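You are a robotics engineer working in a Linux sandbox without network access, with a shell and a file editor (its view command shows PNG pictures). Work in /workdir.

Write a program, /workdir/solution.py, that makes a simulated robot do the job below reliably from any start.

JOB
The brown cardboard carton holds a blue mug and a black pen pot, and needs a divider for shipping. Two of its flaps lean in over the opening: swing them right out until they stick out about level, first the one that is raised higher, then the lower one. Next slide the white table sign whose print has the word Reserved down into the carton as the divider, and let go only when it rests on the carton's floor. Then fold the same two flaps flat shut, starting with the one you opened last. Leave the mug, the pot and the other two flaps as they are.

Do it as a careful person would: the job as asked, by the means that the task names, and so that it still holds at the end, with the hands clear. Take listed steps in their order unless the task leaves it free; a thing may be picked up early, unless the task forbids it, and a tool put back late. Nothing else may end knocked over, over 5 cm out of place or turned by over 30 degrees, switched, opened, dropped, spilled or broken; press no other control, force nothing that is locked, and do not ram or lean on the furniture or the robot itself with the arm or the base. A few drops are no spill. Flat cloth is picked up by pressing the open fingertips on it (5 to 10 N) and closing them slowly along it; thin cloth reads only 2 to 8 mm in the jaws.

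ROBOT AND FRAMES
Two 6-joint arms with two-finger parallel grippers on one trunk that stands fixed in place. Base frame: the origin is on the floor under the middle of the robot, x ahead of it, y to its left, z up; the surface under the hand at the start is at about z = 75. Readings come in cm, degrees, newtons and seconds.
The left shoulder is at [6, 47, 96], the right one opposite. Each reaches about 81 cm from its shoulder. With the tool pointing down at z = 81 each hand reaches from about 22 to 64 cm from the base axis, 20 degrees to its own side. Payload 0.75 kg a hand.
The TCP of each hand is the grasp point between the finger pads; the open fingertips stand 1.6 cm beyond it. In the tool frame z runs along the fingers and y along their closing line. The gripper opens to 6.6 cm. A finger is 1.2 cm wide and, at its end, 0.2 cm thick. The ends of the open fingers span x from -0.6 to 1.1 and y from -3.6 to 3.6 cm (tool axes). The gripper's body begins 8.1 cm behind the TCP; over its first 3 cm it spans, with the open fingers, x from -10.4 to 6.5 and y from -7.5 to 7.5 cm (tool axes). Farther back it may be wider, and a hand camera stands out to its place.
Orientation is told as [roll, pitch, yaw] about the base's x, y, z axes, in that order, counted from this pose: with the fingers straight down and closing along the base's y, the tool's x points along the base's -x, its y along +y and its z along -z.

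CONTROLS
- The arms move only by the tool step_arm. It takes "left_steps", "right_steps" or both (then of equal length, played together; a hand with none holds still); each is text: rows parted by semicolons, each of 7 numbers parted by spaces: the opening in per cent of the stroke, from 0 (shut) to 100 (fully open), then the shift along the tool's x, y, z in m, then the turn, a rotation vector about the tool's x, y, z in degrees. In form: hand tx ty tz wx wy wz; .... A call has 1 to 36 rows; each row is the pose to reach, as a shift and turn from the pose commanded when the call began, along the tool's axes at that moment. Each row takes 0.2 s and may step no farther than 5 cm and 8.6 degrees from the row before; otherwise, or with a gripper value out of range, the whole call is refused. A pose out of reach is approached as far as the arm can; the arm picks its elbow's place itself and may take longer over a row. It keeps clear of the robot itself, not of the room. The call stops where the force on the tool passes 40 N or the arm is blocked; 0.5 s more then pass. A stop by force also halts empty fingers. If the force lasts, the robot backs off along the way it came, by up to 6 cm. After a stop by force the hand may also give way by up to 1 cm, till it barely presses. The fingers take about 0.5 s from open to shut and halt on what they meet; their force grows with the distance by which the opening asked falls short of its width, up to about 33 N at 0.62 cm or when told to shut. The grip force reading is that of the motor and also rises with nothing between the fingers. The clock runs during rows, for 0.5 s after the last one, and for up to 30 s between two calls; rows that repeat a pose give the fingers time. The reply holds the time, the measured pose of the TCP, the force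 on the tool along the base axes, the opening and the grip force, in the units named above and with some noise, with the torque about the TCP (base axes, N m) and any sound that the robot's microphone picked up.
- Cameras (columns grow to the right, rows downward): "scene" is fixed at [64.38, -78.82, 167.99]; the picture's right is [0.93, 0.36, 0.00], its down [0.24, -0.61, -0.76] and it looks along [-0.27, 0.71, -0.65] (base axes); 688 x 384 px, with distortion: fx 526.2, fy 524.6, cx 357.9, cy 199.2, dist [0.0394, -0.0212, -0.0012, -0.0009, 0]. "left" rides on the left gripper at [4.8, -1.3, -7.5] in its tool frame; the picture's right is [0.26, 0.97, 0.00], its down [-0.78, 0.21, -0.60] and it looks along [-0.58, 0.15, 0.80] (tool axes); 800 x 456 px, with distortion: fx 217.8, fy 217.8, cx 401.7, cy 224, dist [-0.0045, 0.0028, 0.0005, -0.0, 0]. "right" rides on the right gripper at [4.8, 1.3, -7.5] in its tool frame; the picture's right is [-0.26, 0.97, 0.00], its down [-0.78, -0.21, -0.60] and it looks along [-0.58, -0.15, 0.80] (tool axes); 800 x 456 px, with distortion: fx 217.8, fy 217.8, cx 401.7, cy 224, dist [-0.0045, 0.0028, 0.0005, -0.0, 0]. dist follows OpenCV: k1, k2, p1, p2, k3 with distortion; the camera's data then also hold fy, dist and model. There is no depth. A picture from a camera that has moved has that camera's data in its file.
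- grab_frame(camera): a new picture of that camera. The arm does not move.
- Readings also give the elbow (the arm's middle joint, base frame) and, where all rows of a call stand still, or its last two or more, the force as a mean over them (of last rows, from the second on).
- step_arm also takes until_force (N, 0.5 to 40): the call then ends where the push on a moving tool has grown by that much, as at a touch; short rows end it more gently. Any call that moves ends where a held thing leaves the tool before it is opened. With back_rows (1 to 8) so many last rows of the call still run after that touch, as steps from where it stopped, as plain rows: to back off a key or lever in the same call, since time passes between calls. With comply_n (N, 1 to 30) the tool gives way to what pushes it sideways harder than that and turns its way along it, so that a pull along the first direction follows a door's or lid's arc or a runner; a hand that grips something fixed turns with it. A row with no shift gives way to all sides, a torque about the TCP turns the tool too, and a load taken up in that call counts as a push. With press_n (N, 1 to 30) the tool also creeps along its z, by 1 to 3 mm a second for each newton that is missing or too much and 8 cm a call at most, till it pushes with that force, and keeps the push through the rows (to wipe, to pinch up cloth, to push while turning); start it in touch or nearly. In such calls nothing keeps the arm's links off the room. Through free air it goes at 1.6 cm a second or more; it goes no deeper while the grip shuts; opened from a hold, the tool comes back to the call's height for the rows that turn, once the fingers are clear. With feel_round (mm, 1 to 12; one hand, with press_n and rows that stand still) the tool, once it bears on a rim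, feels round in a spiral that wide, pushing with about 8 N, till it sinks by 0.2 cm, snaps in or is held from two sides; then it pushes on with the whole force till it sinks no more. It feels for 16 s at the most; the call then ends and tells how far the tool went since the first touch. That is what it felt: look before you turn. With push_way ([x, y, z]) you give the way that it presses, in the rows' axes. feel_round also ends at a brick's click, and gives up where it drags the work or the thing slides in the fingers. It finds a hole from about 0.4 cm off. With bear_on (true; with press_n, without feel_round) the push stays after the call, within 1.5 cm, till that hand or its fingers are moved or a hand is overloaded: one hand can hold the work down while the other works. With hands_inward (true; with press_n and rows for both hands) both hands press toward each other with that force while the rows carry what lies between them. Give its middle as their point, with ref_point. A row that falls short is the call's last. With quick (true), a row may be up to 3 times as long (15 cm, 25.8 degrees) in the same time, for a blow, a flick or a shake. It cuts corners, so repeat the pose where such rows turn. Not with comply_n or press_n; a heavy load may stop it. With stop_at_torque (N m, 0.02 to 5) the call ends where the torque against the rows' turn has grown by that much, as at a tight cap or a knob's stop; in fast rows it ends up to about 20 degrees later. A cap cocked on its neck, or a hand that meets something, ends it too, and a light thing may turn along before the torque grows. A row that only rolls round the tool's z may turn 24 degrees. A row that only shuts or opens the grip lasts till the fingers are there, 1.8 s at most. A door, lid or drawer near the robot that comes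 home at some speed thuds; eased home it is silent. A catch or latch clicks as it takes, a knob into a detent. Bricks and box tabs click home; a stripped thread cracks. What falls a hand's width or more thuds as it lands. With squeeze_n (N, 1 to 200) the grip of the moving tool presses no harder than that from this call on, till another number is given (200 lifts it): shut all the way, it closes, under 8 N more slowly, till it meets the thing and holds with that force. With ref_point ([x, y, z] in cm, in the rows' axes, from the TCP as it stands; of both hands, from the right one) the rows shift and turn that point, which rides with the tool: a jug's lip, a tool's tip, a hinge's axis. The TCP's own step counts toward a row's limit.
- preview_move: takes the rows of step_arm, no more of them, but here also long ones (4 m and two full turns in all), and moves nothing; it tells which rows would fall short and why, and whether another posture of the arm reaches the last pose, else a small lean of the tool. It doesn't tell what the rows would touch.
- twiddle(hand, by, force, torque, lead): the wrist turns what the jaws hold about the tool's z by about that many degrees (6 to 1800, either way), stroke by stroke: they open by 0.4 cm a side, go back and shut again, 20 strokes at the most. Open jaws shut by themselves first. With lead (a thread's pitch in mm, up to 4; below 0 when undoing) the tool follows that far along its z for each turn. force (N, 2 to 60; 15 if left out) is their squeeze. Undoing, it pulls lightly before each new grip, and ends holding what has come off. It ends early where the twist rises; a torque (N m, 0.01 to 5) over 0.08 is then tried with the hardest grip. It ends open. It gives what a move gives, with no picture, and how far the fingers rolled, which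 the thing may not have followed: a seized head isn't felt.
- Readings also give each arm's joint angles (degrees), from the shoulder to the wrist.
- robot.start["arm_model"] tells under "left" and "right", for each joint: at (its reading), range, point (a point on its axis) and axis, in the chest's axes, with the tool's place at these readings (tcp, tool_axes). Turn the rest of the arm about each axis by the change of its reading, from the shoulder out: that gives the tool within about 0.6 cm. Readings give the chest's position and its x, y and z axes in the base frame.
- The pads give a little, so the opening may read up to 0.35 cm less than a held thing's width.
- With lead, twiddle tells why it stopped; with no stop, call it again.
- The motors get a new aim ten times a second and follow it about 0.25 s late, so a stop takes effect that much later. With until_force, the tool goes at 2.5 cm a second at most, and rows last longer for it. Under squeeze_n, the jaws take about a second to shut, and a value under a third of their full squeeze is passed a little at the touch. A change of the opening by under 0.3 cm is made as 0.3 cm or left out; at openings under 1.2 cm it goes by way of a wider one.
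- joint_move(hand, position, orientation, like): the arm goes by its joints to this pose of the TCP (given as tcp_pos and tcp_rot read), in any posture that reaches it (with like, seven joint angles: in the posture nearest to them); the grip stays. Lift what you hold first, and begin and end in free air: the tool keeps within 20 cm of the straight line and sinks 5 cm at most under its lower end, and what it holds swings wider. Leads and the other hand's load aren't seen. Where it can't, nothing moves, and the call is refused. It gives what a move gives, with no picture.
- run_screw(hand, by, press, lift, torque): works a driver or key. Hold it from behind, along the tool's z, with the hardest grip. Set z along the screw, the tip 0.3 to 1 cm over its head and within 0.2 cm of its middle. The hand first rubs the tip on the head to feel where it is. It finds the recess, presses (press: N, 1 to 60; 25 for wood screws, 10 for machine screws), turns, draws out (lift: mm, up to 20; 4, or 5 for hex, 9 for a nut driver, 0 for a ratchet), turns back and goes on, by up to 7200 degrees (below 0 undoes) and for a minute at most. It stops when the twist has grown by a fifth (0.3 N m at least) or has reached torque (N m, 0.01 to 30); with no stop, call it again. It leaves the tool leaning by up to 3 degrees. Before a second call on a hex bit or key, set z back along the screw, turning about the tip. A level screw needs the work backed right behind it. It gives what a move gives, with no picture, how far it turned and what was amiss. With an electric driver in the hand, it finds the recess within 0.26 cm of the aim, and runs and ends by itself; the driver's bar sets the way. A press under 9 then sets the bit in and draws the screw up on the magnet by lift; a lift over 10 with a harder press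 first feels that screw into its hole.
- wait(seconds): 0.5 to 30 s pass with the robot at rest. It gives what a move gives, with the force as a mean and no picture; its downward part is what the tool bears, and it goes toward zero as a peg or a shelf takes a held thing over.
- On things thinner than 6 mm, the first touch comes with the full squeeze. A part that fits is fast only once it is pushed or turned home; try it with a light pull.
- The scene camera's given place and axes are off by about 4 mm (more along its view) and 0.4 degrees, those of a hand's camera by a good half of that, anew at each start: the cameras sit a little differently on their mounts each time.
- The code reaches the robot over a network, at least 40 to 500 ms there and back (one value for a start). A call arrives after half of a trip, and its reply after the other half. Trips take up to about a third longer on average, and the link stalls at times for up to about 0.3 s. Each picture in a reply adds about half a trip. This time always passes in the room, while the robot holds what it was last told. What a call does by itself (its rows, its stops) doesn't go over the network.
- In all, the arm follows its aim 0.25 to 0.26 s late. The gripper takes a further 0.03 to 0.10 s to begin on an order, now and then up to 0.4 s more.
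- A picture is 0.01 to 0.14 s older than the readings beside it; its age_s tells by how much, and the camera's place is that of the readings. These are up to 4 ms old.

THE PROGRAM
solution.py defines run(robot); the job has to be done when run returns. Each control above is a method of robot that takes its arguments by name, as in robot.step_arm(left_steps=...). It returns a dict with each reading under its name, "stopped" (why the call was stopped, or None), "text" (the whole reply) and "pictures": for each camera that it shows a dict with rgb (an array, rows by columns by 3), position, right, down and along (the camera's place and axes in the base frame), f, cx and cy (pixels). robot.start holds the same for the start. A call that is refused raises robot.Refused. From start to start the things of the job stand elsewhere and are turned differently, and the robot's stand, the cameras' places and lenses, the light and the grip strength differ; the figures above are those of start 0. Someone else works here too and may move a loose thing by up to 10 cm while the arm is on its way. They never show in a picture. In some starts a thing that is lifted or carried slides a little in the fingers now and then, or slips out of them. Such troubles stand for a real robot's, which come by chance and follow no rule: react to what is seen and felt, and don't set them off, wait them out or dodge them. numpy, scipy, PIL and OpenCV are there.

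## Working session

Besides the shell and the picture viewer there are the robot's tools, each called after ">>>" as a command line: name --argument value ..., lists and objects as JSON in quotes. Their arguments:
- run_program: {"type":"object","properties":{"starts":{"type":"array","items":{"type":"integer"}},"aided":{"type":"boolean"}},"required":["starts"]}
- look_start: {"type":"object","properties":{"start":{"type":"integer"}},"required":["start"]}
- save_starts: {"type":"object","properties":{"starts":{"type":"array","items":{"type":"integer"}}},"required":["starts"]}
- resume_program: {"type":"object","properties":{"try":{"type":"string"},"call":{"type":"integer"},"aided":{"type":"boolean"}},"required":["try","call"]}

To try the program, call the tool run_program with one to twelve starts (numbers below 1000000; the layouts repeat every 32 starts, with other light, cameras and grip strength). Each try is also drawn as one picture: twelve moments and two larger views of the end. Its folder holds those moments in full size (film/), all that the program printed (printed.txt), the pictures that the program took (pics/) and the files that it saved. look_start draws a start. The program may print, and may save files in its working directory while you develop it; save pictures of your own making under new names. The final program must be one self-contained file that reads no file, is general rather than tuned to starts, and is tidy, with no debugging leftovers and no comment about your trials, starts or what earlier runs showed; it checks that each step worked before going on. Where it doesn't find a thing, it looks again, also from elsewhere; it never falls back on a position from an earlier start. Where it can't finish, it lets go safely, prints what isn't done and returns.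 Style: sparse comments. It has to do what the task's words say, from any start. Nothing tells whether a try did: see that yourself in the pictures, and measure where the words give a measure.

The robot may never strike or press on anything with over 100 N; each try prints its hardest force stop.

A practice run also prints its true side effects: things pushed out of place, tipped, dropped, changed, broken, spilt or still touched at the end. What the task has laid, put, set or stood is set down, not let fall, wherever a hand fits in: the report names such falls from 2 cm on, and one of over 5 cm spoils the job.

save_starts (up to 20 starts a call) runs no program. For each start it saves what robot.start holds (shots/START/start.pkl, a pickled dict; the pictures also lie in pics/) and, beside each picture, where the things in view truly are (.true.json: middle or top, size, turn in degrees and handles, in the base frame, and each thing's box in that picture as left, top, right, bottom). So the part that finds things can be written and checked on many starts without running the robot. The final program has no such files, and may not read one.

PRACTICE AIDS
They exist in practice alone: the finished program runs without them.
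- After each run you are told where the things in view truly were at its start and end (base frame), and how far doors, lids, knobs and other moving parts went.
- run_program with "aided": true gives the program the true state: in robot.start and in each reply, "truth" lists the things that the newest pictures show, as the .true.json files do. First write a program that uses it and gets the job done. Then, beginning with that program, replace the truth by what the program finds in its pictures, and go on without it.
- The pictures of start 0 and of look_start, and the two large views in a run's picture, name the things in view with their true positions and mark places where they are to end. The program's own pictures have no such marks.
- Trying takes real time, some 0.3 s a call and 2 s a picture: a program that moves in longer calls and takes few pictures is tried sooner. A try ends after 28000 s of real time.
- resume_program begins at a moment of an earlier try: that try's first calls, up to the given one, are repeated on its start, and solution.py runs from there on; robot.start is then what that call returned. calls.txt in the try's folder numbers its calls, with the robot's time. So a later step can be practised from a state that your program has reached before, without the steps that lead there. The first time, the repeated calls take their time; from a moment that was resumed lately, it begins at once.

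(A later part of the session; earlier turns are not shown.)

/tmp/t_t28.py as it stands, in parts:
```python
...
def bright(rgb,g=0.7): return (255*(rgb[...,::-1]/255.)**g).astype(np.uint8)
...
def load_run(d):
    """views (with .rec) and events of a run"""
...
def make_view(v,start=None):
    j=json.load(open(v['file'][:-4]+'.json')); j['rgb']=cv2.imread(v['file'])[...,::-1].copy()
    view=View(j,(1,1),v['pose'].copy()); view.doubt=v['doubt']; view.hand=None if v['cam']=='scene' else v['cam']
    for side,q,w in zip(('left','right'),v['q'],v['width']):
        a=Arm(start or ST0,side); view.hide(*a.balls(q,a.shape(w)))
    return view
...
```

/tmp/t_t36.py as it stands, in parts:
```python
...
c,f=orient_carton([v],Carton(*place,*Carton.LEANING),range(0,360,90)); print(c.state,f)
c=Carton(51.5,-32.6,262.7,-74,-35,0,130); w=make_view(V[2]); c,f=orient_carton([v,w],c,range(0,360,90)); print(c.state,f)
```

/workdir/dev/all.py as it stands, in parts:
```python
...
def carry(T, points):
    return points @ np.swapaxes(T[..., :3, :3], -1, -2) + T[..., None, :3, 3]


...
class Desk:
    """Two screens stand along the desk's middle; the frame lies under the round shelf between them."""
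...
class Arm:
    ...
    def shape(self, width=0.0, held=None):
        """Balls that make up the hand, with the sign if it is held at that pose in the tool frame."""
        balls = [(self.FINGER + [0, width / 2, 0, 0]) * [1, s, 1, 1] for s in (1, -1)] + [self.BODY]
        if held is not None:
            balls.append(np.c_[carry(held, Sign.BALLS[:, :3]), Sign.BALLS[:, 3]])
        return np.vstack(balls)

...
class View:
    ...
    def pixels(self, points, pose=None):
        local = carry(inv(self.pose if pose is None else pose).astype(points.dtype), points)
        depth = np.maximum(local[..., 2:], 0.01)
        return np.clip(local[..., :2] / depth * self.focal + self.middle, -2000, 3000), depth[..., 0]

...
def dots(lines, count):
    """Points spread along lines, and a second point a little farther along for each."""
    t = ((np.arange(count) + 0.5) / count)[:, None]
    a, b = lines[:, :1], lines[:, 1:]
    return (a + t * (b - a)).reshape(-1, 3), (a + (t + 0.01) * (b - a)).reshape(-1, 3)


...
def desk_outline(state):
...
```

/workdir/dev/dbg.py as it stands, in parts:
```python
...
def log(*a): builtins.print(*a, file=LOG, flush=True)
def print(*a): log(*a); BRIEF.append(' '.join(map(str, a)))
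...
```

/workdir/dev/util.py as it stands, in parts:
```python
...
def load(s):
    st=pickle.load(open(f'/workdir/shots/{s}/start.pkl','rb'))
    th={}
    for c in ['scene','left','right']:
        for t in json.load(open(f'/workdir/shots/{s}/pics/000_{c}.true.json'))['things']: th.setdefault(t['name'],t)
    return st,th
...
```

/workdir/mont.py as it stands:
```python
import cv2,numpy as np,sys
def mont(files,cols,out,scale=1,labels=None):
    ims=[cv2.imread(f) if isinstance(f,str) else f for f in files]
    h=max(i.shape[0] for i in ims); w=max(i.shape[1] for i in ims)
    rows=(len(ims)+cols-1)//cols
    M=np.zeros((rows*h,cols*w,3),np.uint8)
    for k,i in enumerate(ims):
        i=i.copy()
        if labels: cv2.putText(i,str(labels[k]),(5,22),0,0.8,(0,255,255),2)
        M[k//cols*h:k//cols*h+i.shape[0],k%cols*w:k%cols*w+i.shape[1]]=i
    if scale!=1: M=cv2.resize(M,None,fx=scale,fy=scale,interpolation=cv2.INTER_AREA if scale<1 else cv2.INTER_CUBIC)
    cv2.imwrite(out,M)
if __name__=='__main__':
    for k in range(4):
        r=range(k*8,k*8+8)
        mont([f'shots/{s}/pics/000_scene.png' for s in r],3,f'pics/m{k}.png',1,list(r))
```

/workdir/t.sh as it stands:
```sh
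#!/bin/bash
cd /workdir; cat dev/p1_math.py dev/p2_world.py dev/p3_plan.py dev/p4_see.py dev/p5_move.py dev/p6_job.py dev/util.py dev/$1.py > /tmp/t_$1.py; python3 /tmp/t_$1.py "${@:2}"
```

View /workdir/runs/015_start24/film.png

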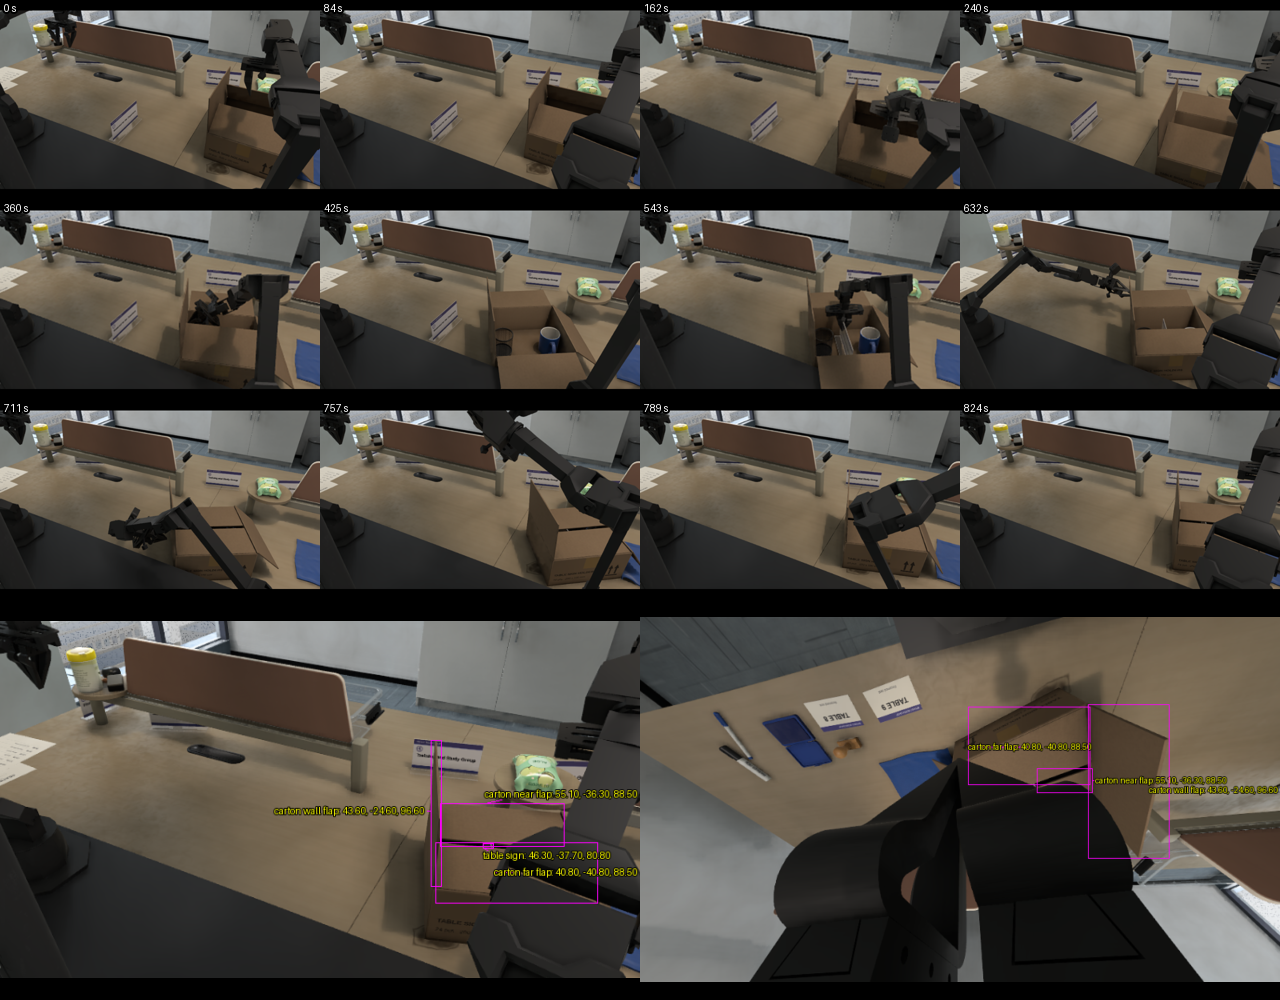

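```bash
cd /workdir && cat dev/t35.py | head -30; cat dev/util.py | head -60; python3 - <<'E'
import pickle
V,E=pickle.load(open('runs/015_start24/log.pkl','rb'))
print([(v['n'],v['cam'][0], v['truth'].get('carton room flap',{}).get('now')) for v in V])
E
```

```text
ims=[]
for d,ns in eval(sys.argv[1]):
    V,E=load_run(d)
    for v in V:
        if v['n'] in ns:
            view=make_view(v); im=bright(view.rgb).copy()
            if v['carton'] is not None:
                l,_,f=carton_outline(v['carton']); draw(view,l,f,im=im)
            if v['sign'] is not None:
                l,_,f=sign_outline(v['sign'],[]); draw(view,l,[],col=(0,255,255),im=im)
            if len(sys.argv)>2:
                for T,h,_ in STAND:
                    c=carry(inv(T),grid((-1,2,2),(-1,2,2),(-1,2,2))*h).astype(float)
                    draw(view,np.array([[a,b] for a in c for b in c if (np.abs(a-b)>1e-3).sum()==1]),[],col=(0,0,255),im=im)
            cv2.putText(im,'%s %d %s'%(d,v['n'],v['cam']),(5,20),0,0.7,(0,255,255),2)
            ims.append(cv2.resize(im,(800,456),interpolation=cv2.INTER_AREA))
while len(ims)%2: ims.append(0*ims[0])
cv2.imwrite('/tmp/m.png',np.vstack([np.hstack(ims[k:k+2]) for k in range(0,len(ims),2)]))
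import pickle,json,sys
sys.path.insert(0,'/workdir')
from mont import mont
def load(s):
    st=pickle.load(open(f'/workdir/shots/{s}/start.pkl','rb'))
    th={}
    for c in ['scene','left','right']:
        for t in json.load(open(f'/workdir/shots/{s}/pics/000_{c}.true.json'))['things']: th.setdefault(t['name'],t)
    return st,th
def true_carton(th):
    a,b=np.array(th['carton near flap']['pivot']),np.array(th['carton far flap']['pivot'])
    c=(a+b)/2; y=b-a
    yaw=np.degrees(np.arctan2(y[1],y[0]))-90
    if 'open carton' in th: c=(c+th['open carton']['centre'])/2
    return np.array([c[0],c[1],(yaw+180)%360-180])
def proj(pic,P):
    v=P-pic['position']; x=v@pic['right']/(v@pic['along']); y=v@pic['down']/(v@pic['along'])
    k1,k2,p1,p2,k3=pic['dist']; r=x*x+y*y; f=1+k1*r+k2*r*r
    return np.stack([pic['f']*(x*f+2*p1*x*y+p2*(r+2*x*x))+pic['cx'],pic['fy']*(y*f+p1*(r+2*y*y)+2*p2*x*y)+pic['cy']],-1)
def bright(rgb,g=0.7): return (255*(rgb[...,::-1]/255.)**g).astype(np.uint8)
def draw(view,lines,faces,pose=None,col=(0,255,0),im=None):
    im=bright(view.rgb).copy() if im is None else im
    pose=view.pose if pose is None else pose
    P,_=dots(lines,24); at,d=view.pixels(P,pose); ok=in_sight(P,pose[:3,3],faces)&(d>2)
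    for p in at[ok]: cv2.circle(im,tuple(int(round(v*16)) for v in p),10,col,-1,cv2.LINE_AA,4)
    return im
import glob,os
def load_run(d):
    """views (with .rec) and events of a run"""
    V,E=pickle.load(open(f'/workdir/runs/{d}/log.pkl','rb'))
    calls=[l.split() for l in open(f'/workdir/runs/{d}/calls.txt') if l[0].isdigit()]
    grabs=[int(c[0]) for c in calls if c[-1]=='grab_frame']
    pics=[p for p in sorted(glob.glob(f'/workdir/runs/{d}/pics/*.png')) if not os.path.basename(p).startswith('000')]
    assert len(pics)==len(grabs),(len(pics),len(grabs))
    for v in V:
        v['file']=pics[grabs.index(v['n'])]; assert v['cam'] in v['file'][-12:]
    return V,E
ST0=pickle.load(open('/workdir/shots/0/start.pkl','rb'))
def make_view(v,start=None):
    j=json.load(open(v['file'][:-4]+'.json')); j['rgb']=cv2.imread(v['file'])[...,::-1].copy()
    view=View(j,(1,1),v['pose'].copy()); view.doubt=v['doubt']; view.hand=None if v['cam']=='scene' else v['cam']
    for side,q,w in zip(('left','right'),v['q'],v['width']):
        a=Arm(start or ST0,side); view.hide(*a.balls(q,a.shape(w)))
    return view
np.set_printoptions(linewidth=200, precision=1, suppress=True)
import time
desks=pickle.load(open('dev/desks.pkl','rb')); desks[24]=np.array([80.,-36.,0]); desks[25]=np.array([90.,-30.,0])
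def true_sign(th):
    g=th['table sign']; return on_desk(np.array([*g['centre'][:2],g['yaw']]))
def real_sign(s):
    for c in ['scene','left','right']:
        for t in json.load(open(f'/workdir/shots/{s}/pics/000_{c}.true.json'))['things']:
            if t['name']=='table sign' and t['centre'][0]<desks[s][0]: return on_desk(np.array([*t['centre'][:2],t['yaw']]))
def layout(s):
    st,th=load(s); return st,[Arm(st,'left'),Arm(st,'right')],Carton(*true_carton(th),-35,-60,3,128),Desk(*desks[s]),real_sign(s)
[(5, 's', 128.2), (6, 's', 128.2), (9, 'r', 128.2), (12, 'r', 128.2), (15, 'r', 128.2), (17, 's', 128.2), (20, 'l', 128.2), (23, 'l', 128.2), (26, 'l', 128.2), (29, 's', 128.2), (32, 'l', 128.2), (33, 's', 128.2), (35, 's', 128.2), (37, 's', 128.2), (38, 'r', 128.2), (46, 'r', 128.5), (47, 's', 128.5), (48, 's', 128.5), (51, 's', 128.5), (52, 'r', 128.5), (58, 'r', 128.6), (61, 'r', 128.6), (62, 's', 128.6), (66, 'l', 128.6), (67, 's', 128.6), (70, 'l', 128.6), (71, 's', 128.6), (73, 's', 128.6), (75, 's', 128.6), (76, 'r', 128.6), (81, 'r', 128.7), (84, 'r', 128.7), (85, 's', 128.7), (89, 'l', 128.7), (90, 's', 128.7), (93, 'l', 128.7), (94, 's', 128.7), (96, 's', 128.7), (98, 's', 128.7), (99, 'r', 128.7), (104, 'r', 128.7), (107, 'r', 128.7), (108, 's', 128.7), (112, 'l', 128.7), (113, 's', 128.7), (116, 'l', 128.7), (117, 's', 128.7), (119, 's', 128.7), (121, 's', 128.7), (122, 'r', 128.7), (132, 'r', 129.3), (133, 's', 129.3), (134, 's', 129.4), (137, 's', 129.6), (138, 'r', 129.6), (144, 'r', 129.9), (147, 'r', 130.0), (148, 's', 130.0), (151, 'l', 130.3), (152, 's', 130.3), (157, 'l', 130.6), (168, 'r', 130.9), (169, 's', 130.9), (173, 'r', 130.9), (181, 'l', 130.9), (182, 's', 130.9), (183, 's', 130.9), (201, 'r', 131.9), (202, 's', 131.9), (206, 's', 131.9),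 (207, 'r', 131.9), (213, 'r', 132.1), (216, 'r', 132.1), (217, 's', 132.1), (219, 's', 132.1), (223, 's', 132.1), (224, 'l', 132.1), (229, 'l', 132.3), (232, 'l', 132.3), (233, 's', 132.3), (236, 's', 132.3), (238, 's', 132.3), (239, 'r', 132.3), (245, 'r', 132.4), (248, 'r', 132.4), (249, 's', 132.4), (250, 's', 132.4), (253, 's', 132.4), (254, 'r', 132.4), (264, 'r', 141.6), (265, 's', 141.6), (266, 's', 141.6), (269, 's', 141.6), (270, 'r', 141.6), (276, 'r', 143.3), (277, 's', 143.3), (278, 's', 143.3), (281, 's', 143.3), (282, 'r', 143.3), (288, 'r', 143.4), (289, 's', 143.4)]
```

```bash
cd /workdir && ./t.sh t35 "[('015_start24',[47,58,61,70,122,132,133,264])]" s
```

```text
(no output)
```

View /tmp/m.png

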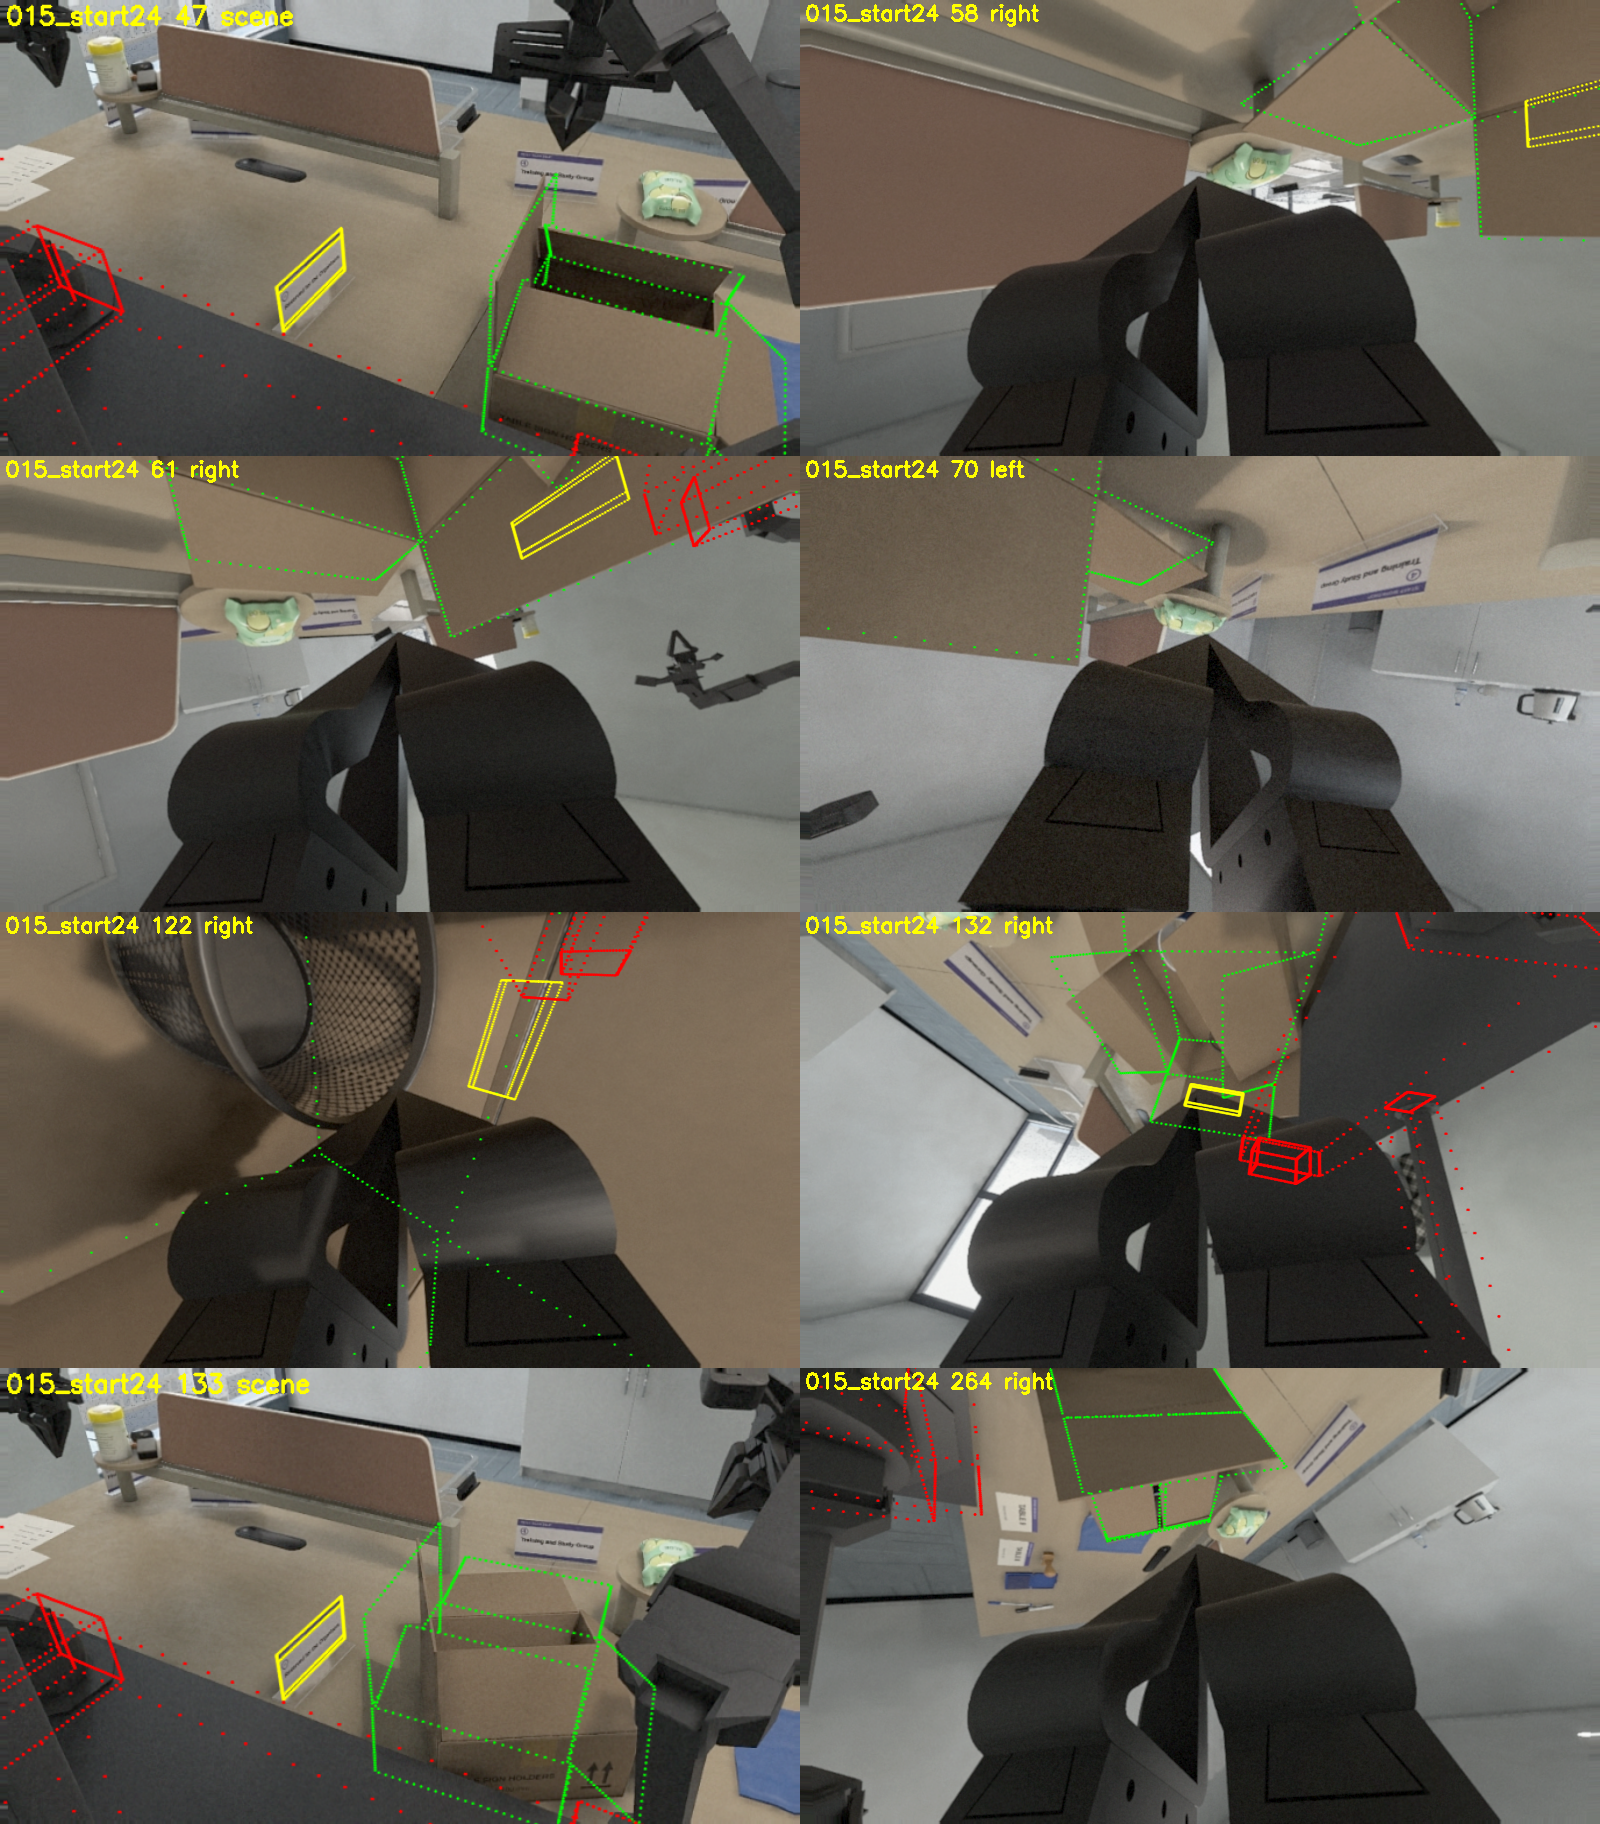

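```bash
cd /workdir && grep -v "^        \(track\|orient\|fit_sign\|word\|place_c\)" runs/015_start17/log.txt | cut -c1-190 | head -62; python3 - <<'E'
import pickle
V,E=pickle.load(open('runs/015_start17/log.pkl','rb'))
o=[];
for v in V:
    a=v['truth'].get('carton room flap',{}).get('now')
    if not o or abs(o[-1][1]-a)>0.35: o.append((v['n'],a))
print(o)
E
grep -h "desk \[" runs/01[0-9]_start24/log.txt runs/01[0-9]_start17/log.txt runs/01[0-9]_start11/log.txt; grep -n "def desk_outline" -A22 dev/p4_see.py
```

```text
   5   11s find_carton()  C [ 51.6 -32.5 262.6 -74.7 -34.9  -1.  131.1] dC [  0.2   0.6 180. ] true [-35.1, -60.2, 3.0] [9s]
  29   89s calibrate()  C [ 51.6 -33.  443.1 -35.3 -58.    3.4 126.6] dC [0.2 0.1 0.5] true [-35.1, -60.2, 3.0] [1s]
     offsets [array([ 0.2,  0.1,  0.1, -2.4,  1.5,  0.1]), array([-0.1, -0.2, -0.4, -0.3,  1.4, -0.3])] scene [-0.3 -0.3 -0.1 -0.2  0.1 -0.5] 7
  29   89s find_desk()  C [ 51.6 -33.  443.1 -35.3 -58.    3.4 126.6] dC [0.2 0.1 0.5] true [-35.1, -60.2, 3.0] [1s]
     desk [ 80.  -47.5]
  33  102s inspect_sign(1,)  C [ 51.6 -33.  443.1 -35.3 -58.    3.4 126.6] dC [0.2 0.1 0.5] true [-35.1, -60.2, 3.0] [12s]
  33  102s find_sign()  C [ 51.6 -33.  443.1 -35.3 -58.    3.4 126.6] dC [0.2 0.1 0.5] true [-35.1, -60.2, 3.0] [18s]
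        plan_swing cost 52.6 right finger -1 to 65
        plan_slide cost 27.8 right move [16.  0.]
        plan_swing cost 0.4 right finger 1 to 65
        plan_slide cost 1.7 right move [ 0. 10.]
        room_needed [ 0. 10.]
        plan_slide cost 1.7 right move [ 0. 10.]
  46  154s see_carton()  C [ 42.4 -31.7 448.  -36.1 -60.9   3.  126.9] dC [0.3 0.2 0.6] true [-35.3, -61.2, 3.0] dS [-0.2  0.4 -0. ] yaw 0 tilt 0/0 [9s]
  46  154s slide() True C [ 42.4 -31.7 448.  -36.1 -60.9   3.  126.9] dC [0.3 0.2 0.6] true [-35.3, -61.2, 3.0] dS [-0.2  0.4 -0. ] yaw 0 tilt 0/0 [60s]
        plan_swing cost 1.2 right finger -1 to 65
        room_needed [0. 0.]
        plan_swing cost 0.2 right finger 0 to 95
  60  185s see_carton(0,)  C [ 42.4 -31.8 447.9  98.3 -60.9   3.2 126.6] dC [0.3 0.  0.5] true [99.2, -61.4, 3.0] dS [-0.2  0.4 -0. ] yaw 0 tilt 0/0 [15s]
  60  185s stroke(0, 95)  C [ 42.4 -31.8 447.9  98.3 -60.9   3.2 126.6] dC [0.3 0.  0.5] true [99.2, -61.4, 3.0] dS [-0.2  0.4 -0. ] yaw 0 tilt 0/0 [36s]
        plan_swing cost 1.2 right finger -1 to 65
        plan_swing cost 1.0 left finger 1 to 65
        room_needed [0. 0.]
        plan_swing cost 0.2 right finger 0 to 95
  75  226s see_carton(1,)  C [ 43.4 -29.9 453.7  99.8  96.6   3.  127.5] dC [0.  0.3 0.4] true [101.2, 96.2, 3.2] dS [-0.2  0.4 -0. ] yaw 0 tilt 0/0 [27s]
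  75  226s stroke(1, 95)  C [ 43.4 -29.9 453.7  99.8  96.6   3.  127.5] dC [0.  0.3 0.4] true [101.2, 96.2, 3.2] dS [-0.2  0.4 -0. ] yaw 0 tilt 0/0 [52s]
  85  262s inspect_sign(0,)  C [ 43.4 -29.9 453.7  99.8  96.6   3.  127.5] dC [0.  0.3 0.4] true [102.0, 96.3, 3.3] [40s]
  85  262s see_sign()  C [ 43.4 -29.9 453.7  99.8  96.6   3.  127.5] dC [0.  0.3 0.4] true [102.0, 96.3, 3.3] dS [-0.1  0.3 -0. ] yaw 1 tilt 0/0 [40s]
        edge_aside 0.40 0.31
  93  283s take()  C [ 43.4 -29.9 453.7  99.8  96.6   3.  127.5] dC [0.  0.3 0.4] true [102.4, 96.4, 3.3] dS [ 0.1 -0.1 -0. ] yaw 1 tilt 0/0 [19s]
  96  287s pick()  C [ 43.4 -29.9 453.7  99.8  96.6   3.  127.5] dC [0.  0.3 0.4] true [102.5, 96.4, 3.3] dS [-0.   0.1 -0. ] yaw 1 tilt 1/1 [30s]
 100  293s see_held()  C [ 43.4 -29.9 453.7  99.8  96.6   3.  127.5] dC [0.  0.3 0.4] true [102.6, 96.4, 3.3] dS [ 0.1 -0.  -0.2] yaw 1 tilt 1/1 [13s]
        edge_aside 0.50 0.42
 117  327s set_down()  C [ 43.4 -29.9 453.7  99.8  96.6   3.  127.5] dC [-0.   0.3  0.4] true [103.3, 96.7, 3.4] dS [-0.2 -0.3 -0.4] yaw 0 tilt 0/0 [35s]
        plan_swing cost 0.8 right finger -1 to -92
 133  370s see_carton(1,)  C [ 43.4 -30.  453.5 102.  -90.1   3.3 129.8] dC [-0.1  0.2  0.5] true [103.5, -90.0, 3.4] dS [-0.2 -0.3 -0.4] yaw 1 tilt 0/0 [17s]
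 133  370s stroke(1, -92)  C [ 43.4 -30.  453.5 102.  -90.1   3.3 129.8] dC [-0.1  0.2  0.5] true [103.5, -90.0, 3.4] dS [-0.2 -0.3 -0.4] yaw 1 tilt 0/0 [55s]
        plan_swing cost 3.2 right finger 1 to -92
!! 140 step_arm ['stopped in row 11 (right hand): the force on the tool passed its limit at 40 N (the readings are from after 
!! 141 step_arm ['stopped in row 5 (right hand): the force on the tool passed its limit at 40 N (the readings are from after t
 149  418s see_carton(0,)  C [ 43.6 -29.9 453.7  88.  -89.7   3.2 129.9] dC [0.1 0.2 0.5] true [89.1, -90.0, 3.4] dS [-0.2 -0.4 -0.4] yaw 0 tilt 0/0 [17s]
 149  418s stroke(0, -92)  C [ 43.6 -29.9 453.7  88.  -89.7   3.2 129.9] dC [0.1 0.2 0.5] true [89.1, -90.0, 3.4] dS [-0.2 -0.4 -0.4] yaw 0 tilt 0/0 [55s]
        plan_swing cost 2.2 right finger 1 to -92
!! 155 step_arm ['stopped in row 10 (right hand): the force on the tool passed its limit at 40 N (the readings are from after 
!! 156 step_arm ['stopped in row 5 (right hand): the force on the tool passed its limit at 40 N (the readings are from after t
 174  482s see_carton(0,)  C [ 43.7 -30.  453.8  88.  -89.4   3.6 129.9] dC [0.1 0.2 0.4] true [89.1, -90.0, 3.4] dS [-0.3 -0.3 -0.4] yaw 0 tilt 0/0 [45s]
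 174  482s stroke(0, -92)  C [ 43.7 -30.  453.8  88.  -89.4   3.6 129.9] dC [0.1 0.2 0.4] true [89.1, -90.0, 3.4] dS [-0.3 -0.3 -0.4] yaw 0 tilt 0/0 [75s]
        plan_swing cost 2.2 right finger 1 to -91
!! 182 step_arm ['stopped in row 10 (right hand): the force on the tool passed its limit at 40 N (the readings are from after 
!! 183 step_arm ['stopped in row 7 (right hand): the force on the tool passed its limit at 40 N (the readings are from after t
 201  559s see_carton(0,)  C [ 46.1 -30.8 456.3  87.9 -89.2   3.3 130.5] dC [0.1 0.2 0.3] true [89.1, -90.0, 3.4] dS [-1.6  0.7 -0.4] yaw -2 tilt 0/0 [51s]
 201  559s stroke(0, -92)  C [ 46.1 -30.8 456.3  87.9 -89.2   3.3 130.5] dC [0.1 0.2 0.3] true [89.1, -90.0, 3.4] dS [-1.6  0.7 -0.4] yaw -2 tilt 0/0 [84s]
        plan_swing cost 8.8 right finger 1 to -2
!! 209 step_arm ['stopped in row 9 (right hand): the force on the tool passed its limit at 40 N (the readings are from after t
!! 210 step_arm ['stopped in row 5 (right hand): the force on the tool passed its limit at 40 N (the readings are from after t
 218  619s see_carton(0,)  C [ 46.  -30.8 456.3  88.  -89.8   3.1 131.3] dC [0.  0.2 0.5] true [89.4, -90.0, 3.5] dS [-1.5  0.7 -0.4] yaw -2 tilt 0/0 [16s]
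 218  619s stroke(0, -92)  C [ 46.  -30.8 456.3  88.  -89.8   3.1 131.3] dC [0.  0.2 0.5] true [89.4, -90.0, 3.5] dS [-1.5  0.7 -0.4] yaw -2 tilt 0/0 [68s]
        plan_swing cost 7.5 right finger 1 to -62
!! 224 step_arm ['stopped in row 10 (right hand): the force on the tool passed its limit at 40 N (the readings are from after 
 233  672s see_carton(0,)  C [ 46.4 -31.  456.5  87.5 -89.3   3.3 132.7] dC [0.  0.2 0.3] true [89.1, -90.0, 3.5] dS [-1.9  0.8 -0.4] yaw -3 tilt 0/0 [16s]
 233  672s stroke(0, -92)  C [ 46.4 -31.  456.5  87.5 -89.3   3.3 132.7] dC [0.  0.2 0.3] true [89.1, -90.0, 3.5] dS [-1.9  0.8 -0.4] yaw -3 tilt 0/0 [67s]
        plan_swing cost 11.2 right finger 1 to -62
[(5, 128.2), (71, 129.5), (84, 130.1), (117, 131.1), (145, 131.5), (187, 139.0), (214, 139.4), (255, 144.3)]
     desk [ 76.  -41.1]
     desk [ 76.4 -43.1]
     desk [ 80.  -47.5]
     desk [ 80.2 -46.1]
     desk [ 80.2 -47.2]
179:def desk_outline(state):
180-    desk = Desk(*state)
181-    turns = np.radians(np.arange(0, 361, 30))
182-    rim = np.c_[Desk.RADIUS * np.cos(turns), Desk.RADIUS * np.sin(turns), Desk.SHELF + 0 * turns]
183-    lines = list(zip(rim, rim[1:]))
184-    for a, b in Desk.SCREENS:
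185-        lines += [([0, y, Desk.RAIL], [0, y, Desk.TOP - 2]) for y in (a, b)]
186-        lines += [([0, y, z], [0, (a + b) / 2, z]) for y in (a, b) for z in (Desk.RAIL, Desk.TOP)]
187-    lines += [([x, y, 0], [x, y + 40, 0]) for x in (-Desk.HALF, Desk.HALF) for y in range(-80, 120, 40)]
188-    return carry(desk.pose, np.array(lines, float)), np.zeros((len(lines), 3)), desk.faces()
189-
190-
191-def sign_outline(T, faces):
192-    """The borders of the sign's card and of its two bands."""
193-    a, (z0, z1, z2, z3) = Sign.HALF, Sign.BANDS
194-    lines = [([x, 0, z], [0, 0, z]) for z in Sign.BANDS for x in (-a, a)]
195-    lines += [([x, 0, low], [x, 0, high]) for x in (-a, a) for low, high in ((z0, 5.6), (5.6, z3))]
196-    darker = np.outer([1, 1, -1, -1, 1, 1, -1, -1, 0, 0, 0, 0], 0.1 * T[:3, 2])
197-    return carry(T, np.array(lines, float)), darker, faces
198-
199-
200-def sign_score(view, poses, faces, slack=0):
201-    """How much of a pale card between two purple bands the picture shows at each pose."""
```

```bash
cd /workdir && cat > dev/t37.py <<'E'
ims=[]
for d,ns in eval(sys.argv[1]):
    V,E=load_run(d); D=[e['desk'] for e in E if e['desk'] is not None][-1]
    st=[D[0,3],D[1,3],np.degrees(np.arctan2(D[1,0],D[0,0]))]
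    for v in V:
        if v['n'] in ns:
            view=make_view(v); im=bright(view.rgb).copy()
            at,dd=view.pixels(carry(D,np.array([[0,0,Desk.SHELF]])),view.pose)
            if dd[0]<5 or not (0<at[0,0]<im.shape[1] and 0<at[0,1]<im.shape[0]): continue
            k=4; big=cv2.resize(im,None,fx=k,fy=k,interpolation=cv2.INTER_CUBIC)
            l,_,f=desk_outline(st); P,_=dots(l,6); p,dd=view.pixels(P,view.pose)
            for a in p[dd>2]: cv2.circle(big,tuple(int(round((x+0.5)*k)) for x in a),2,(0,255,0),-1)
            big=cv2.copyMakeBorder(big,300,300,400,400,0); c=((at[0]+0.5)*k).astype(int)
            im=big[c[1]+100:c[1]+500,c[0]+130:c[0]+670].copy()
            cv2.putText(im,'%s %d %s'%(d,v['n'],v['cam']),(5,20),0,0.6,(0,255,255),2); ims.append(im)
ims=ims[:9]
while len(ims)%3: ims.append(0*ims[0])
cv2.imwrite('/tmp/m.png',np.vstack([np.hstack(ims[k:k+3]) for k in range(0,len(ims),3)]))
E
./t.sh t37 "[('015_start24',[6,9,12,15,20,70]),('015_start17',[6,9,12,15,20,23,26])]"
```

```text
(no output)
```

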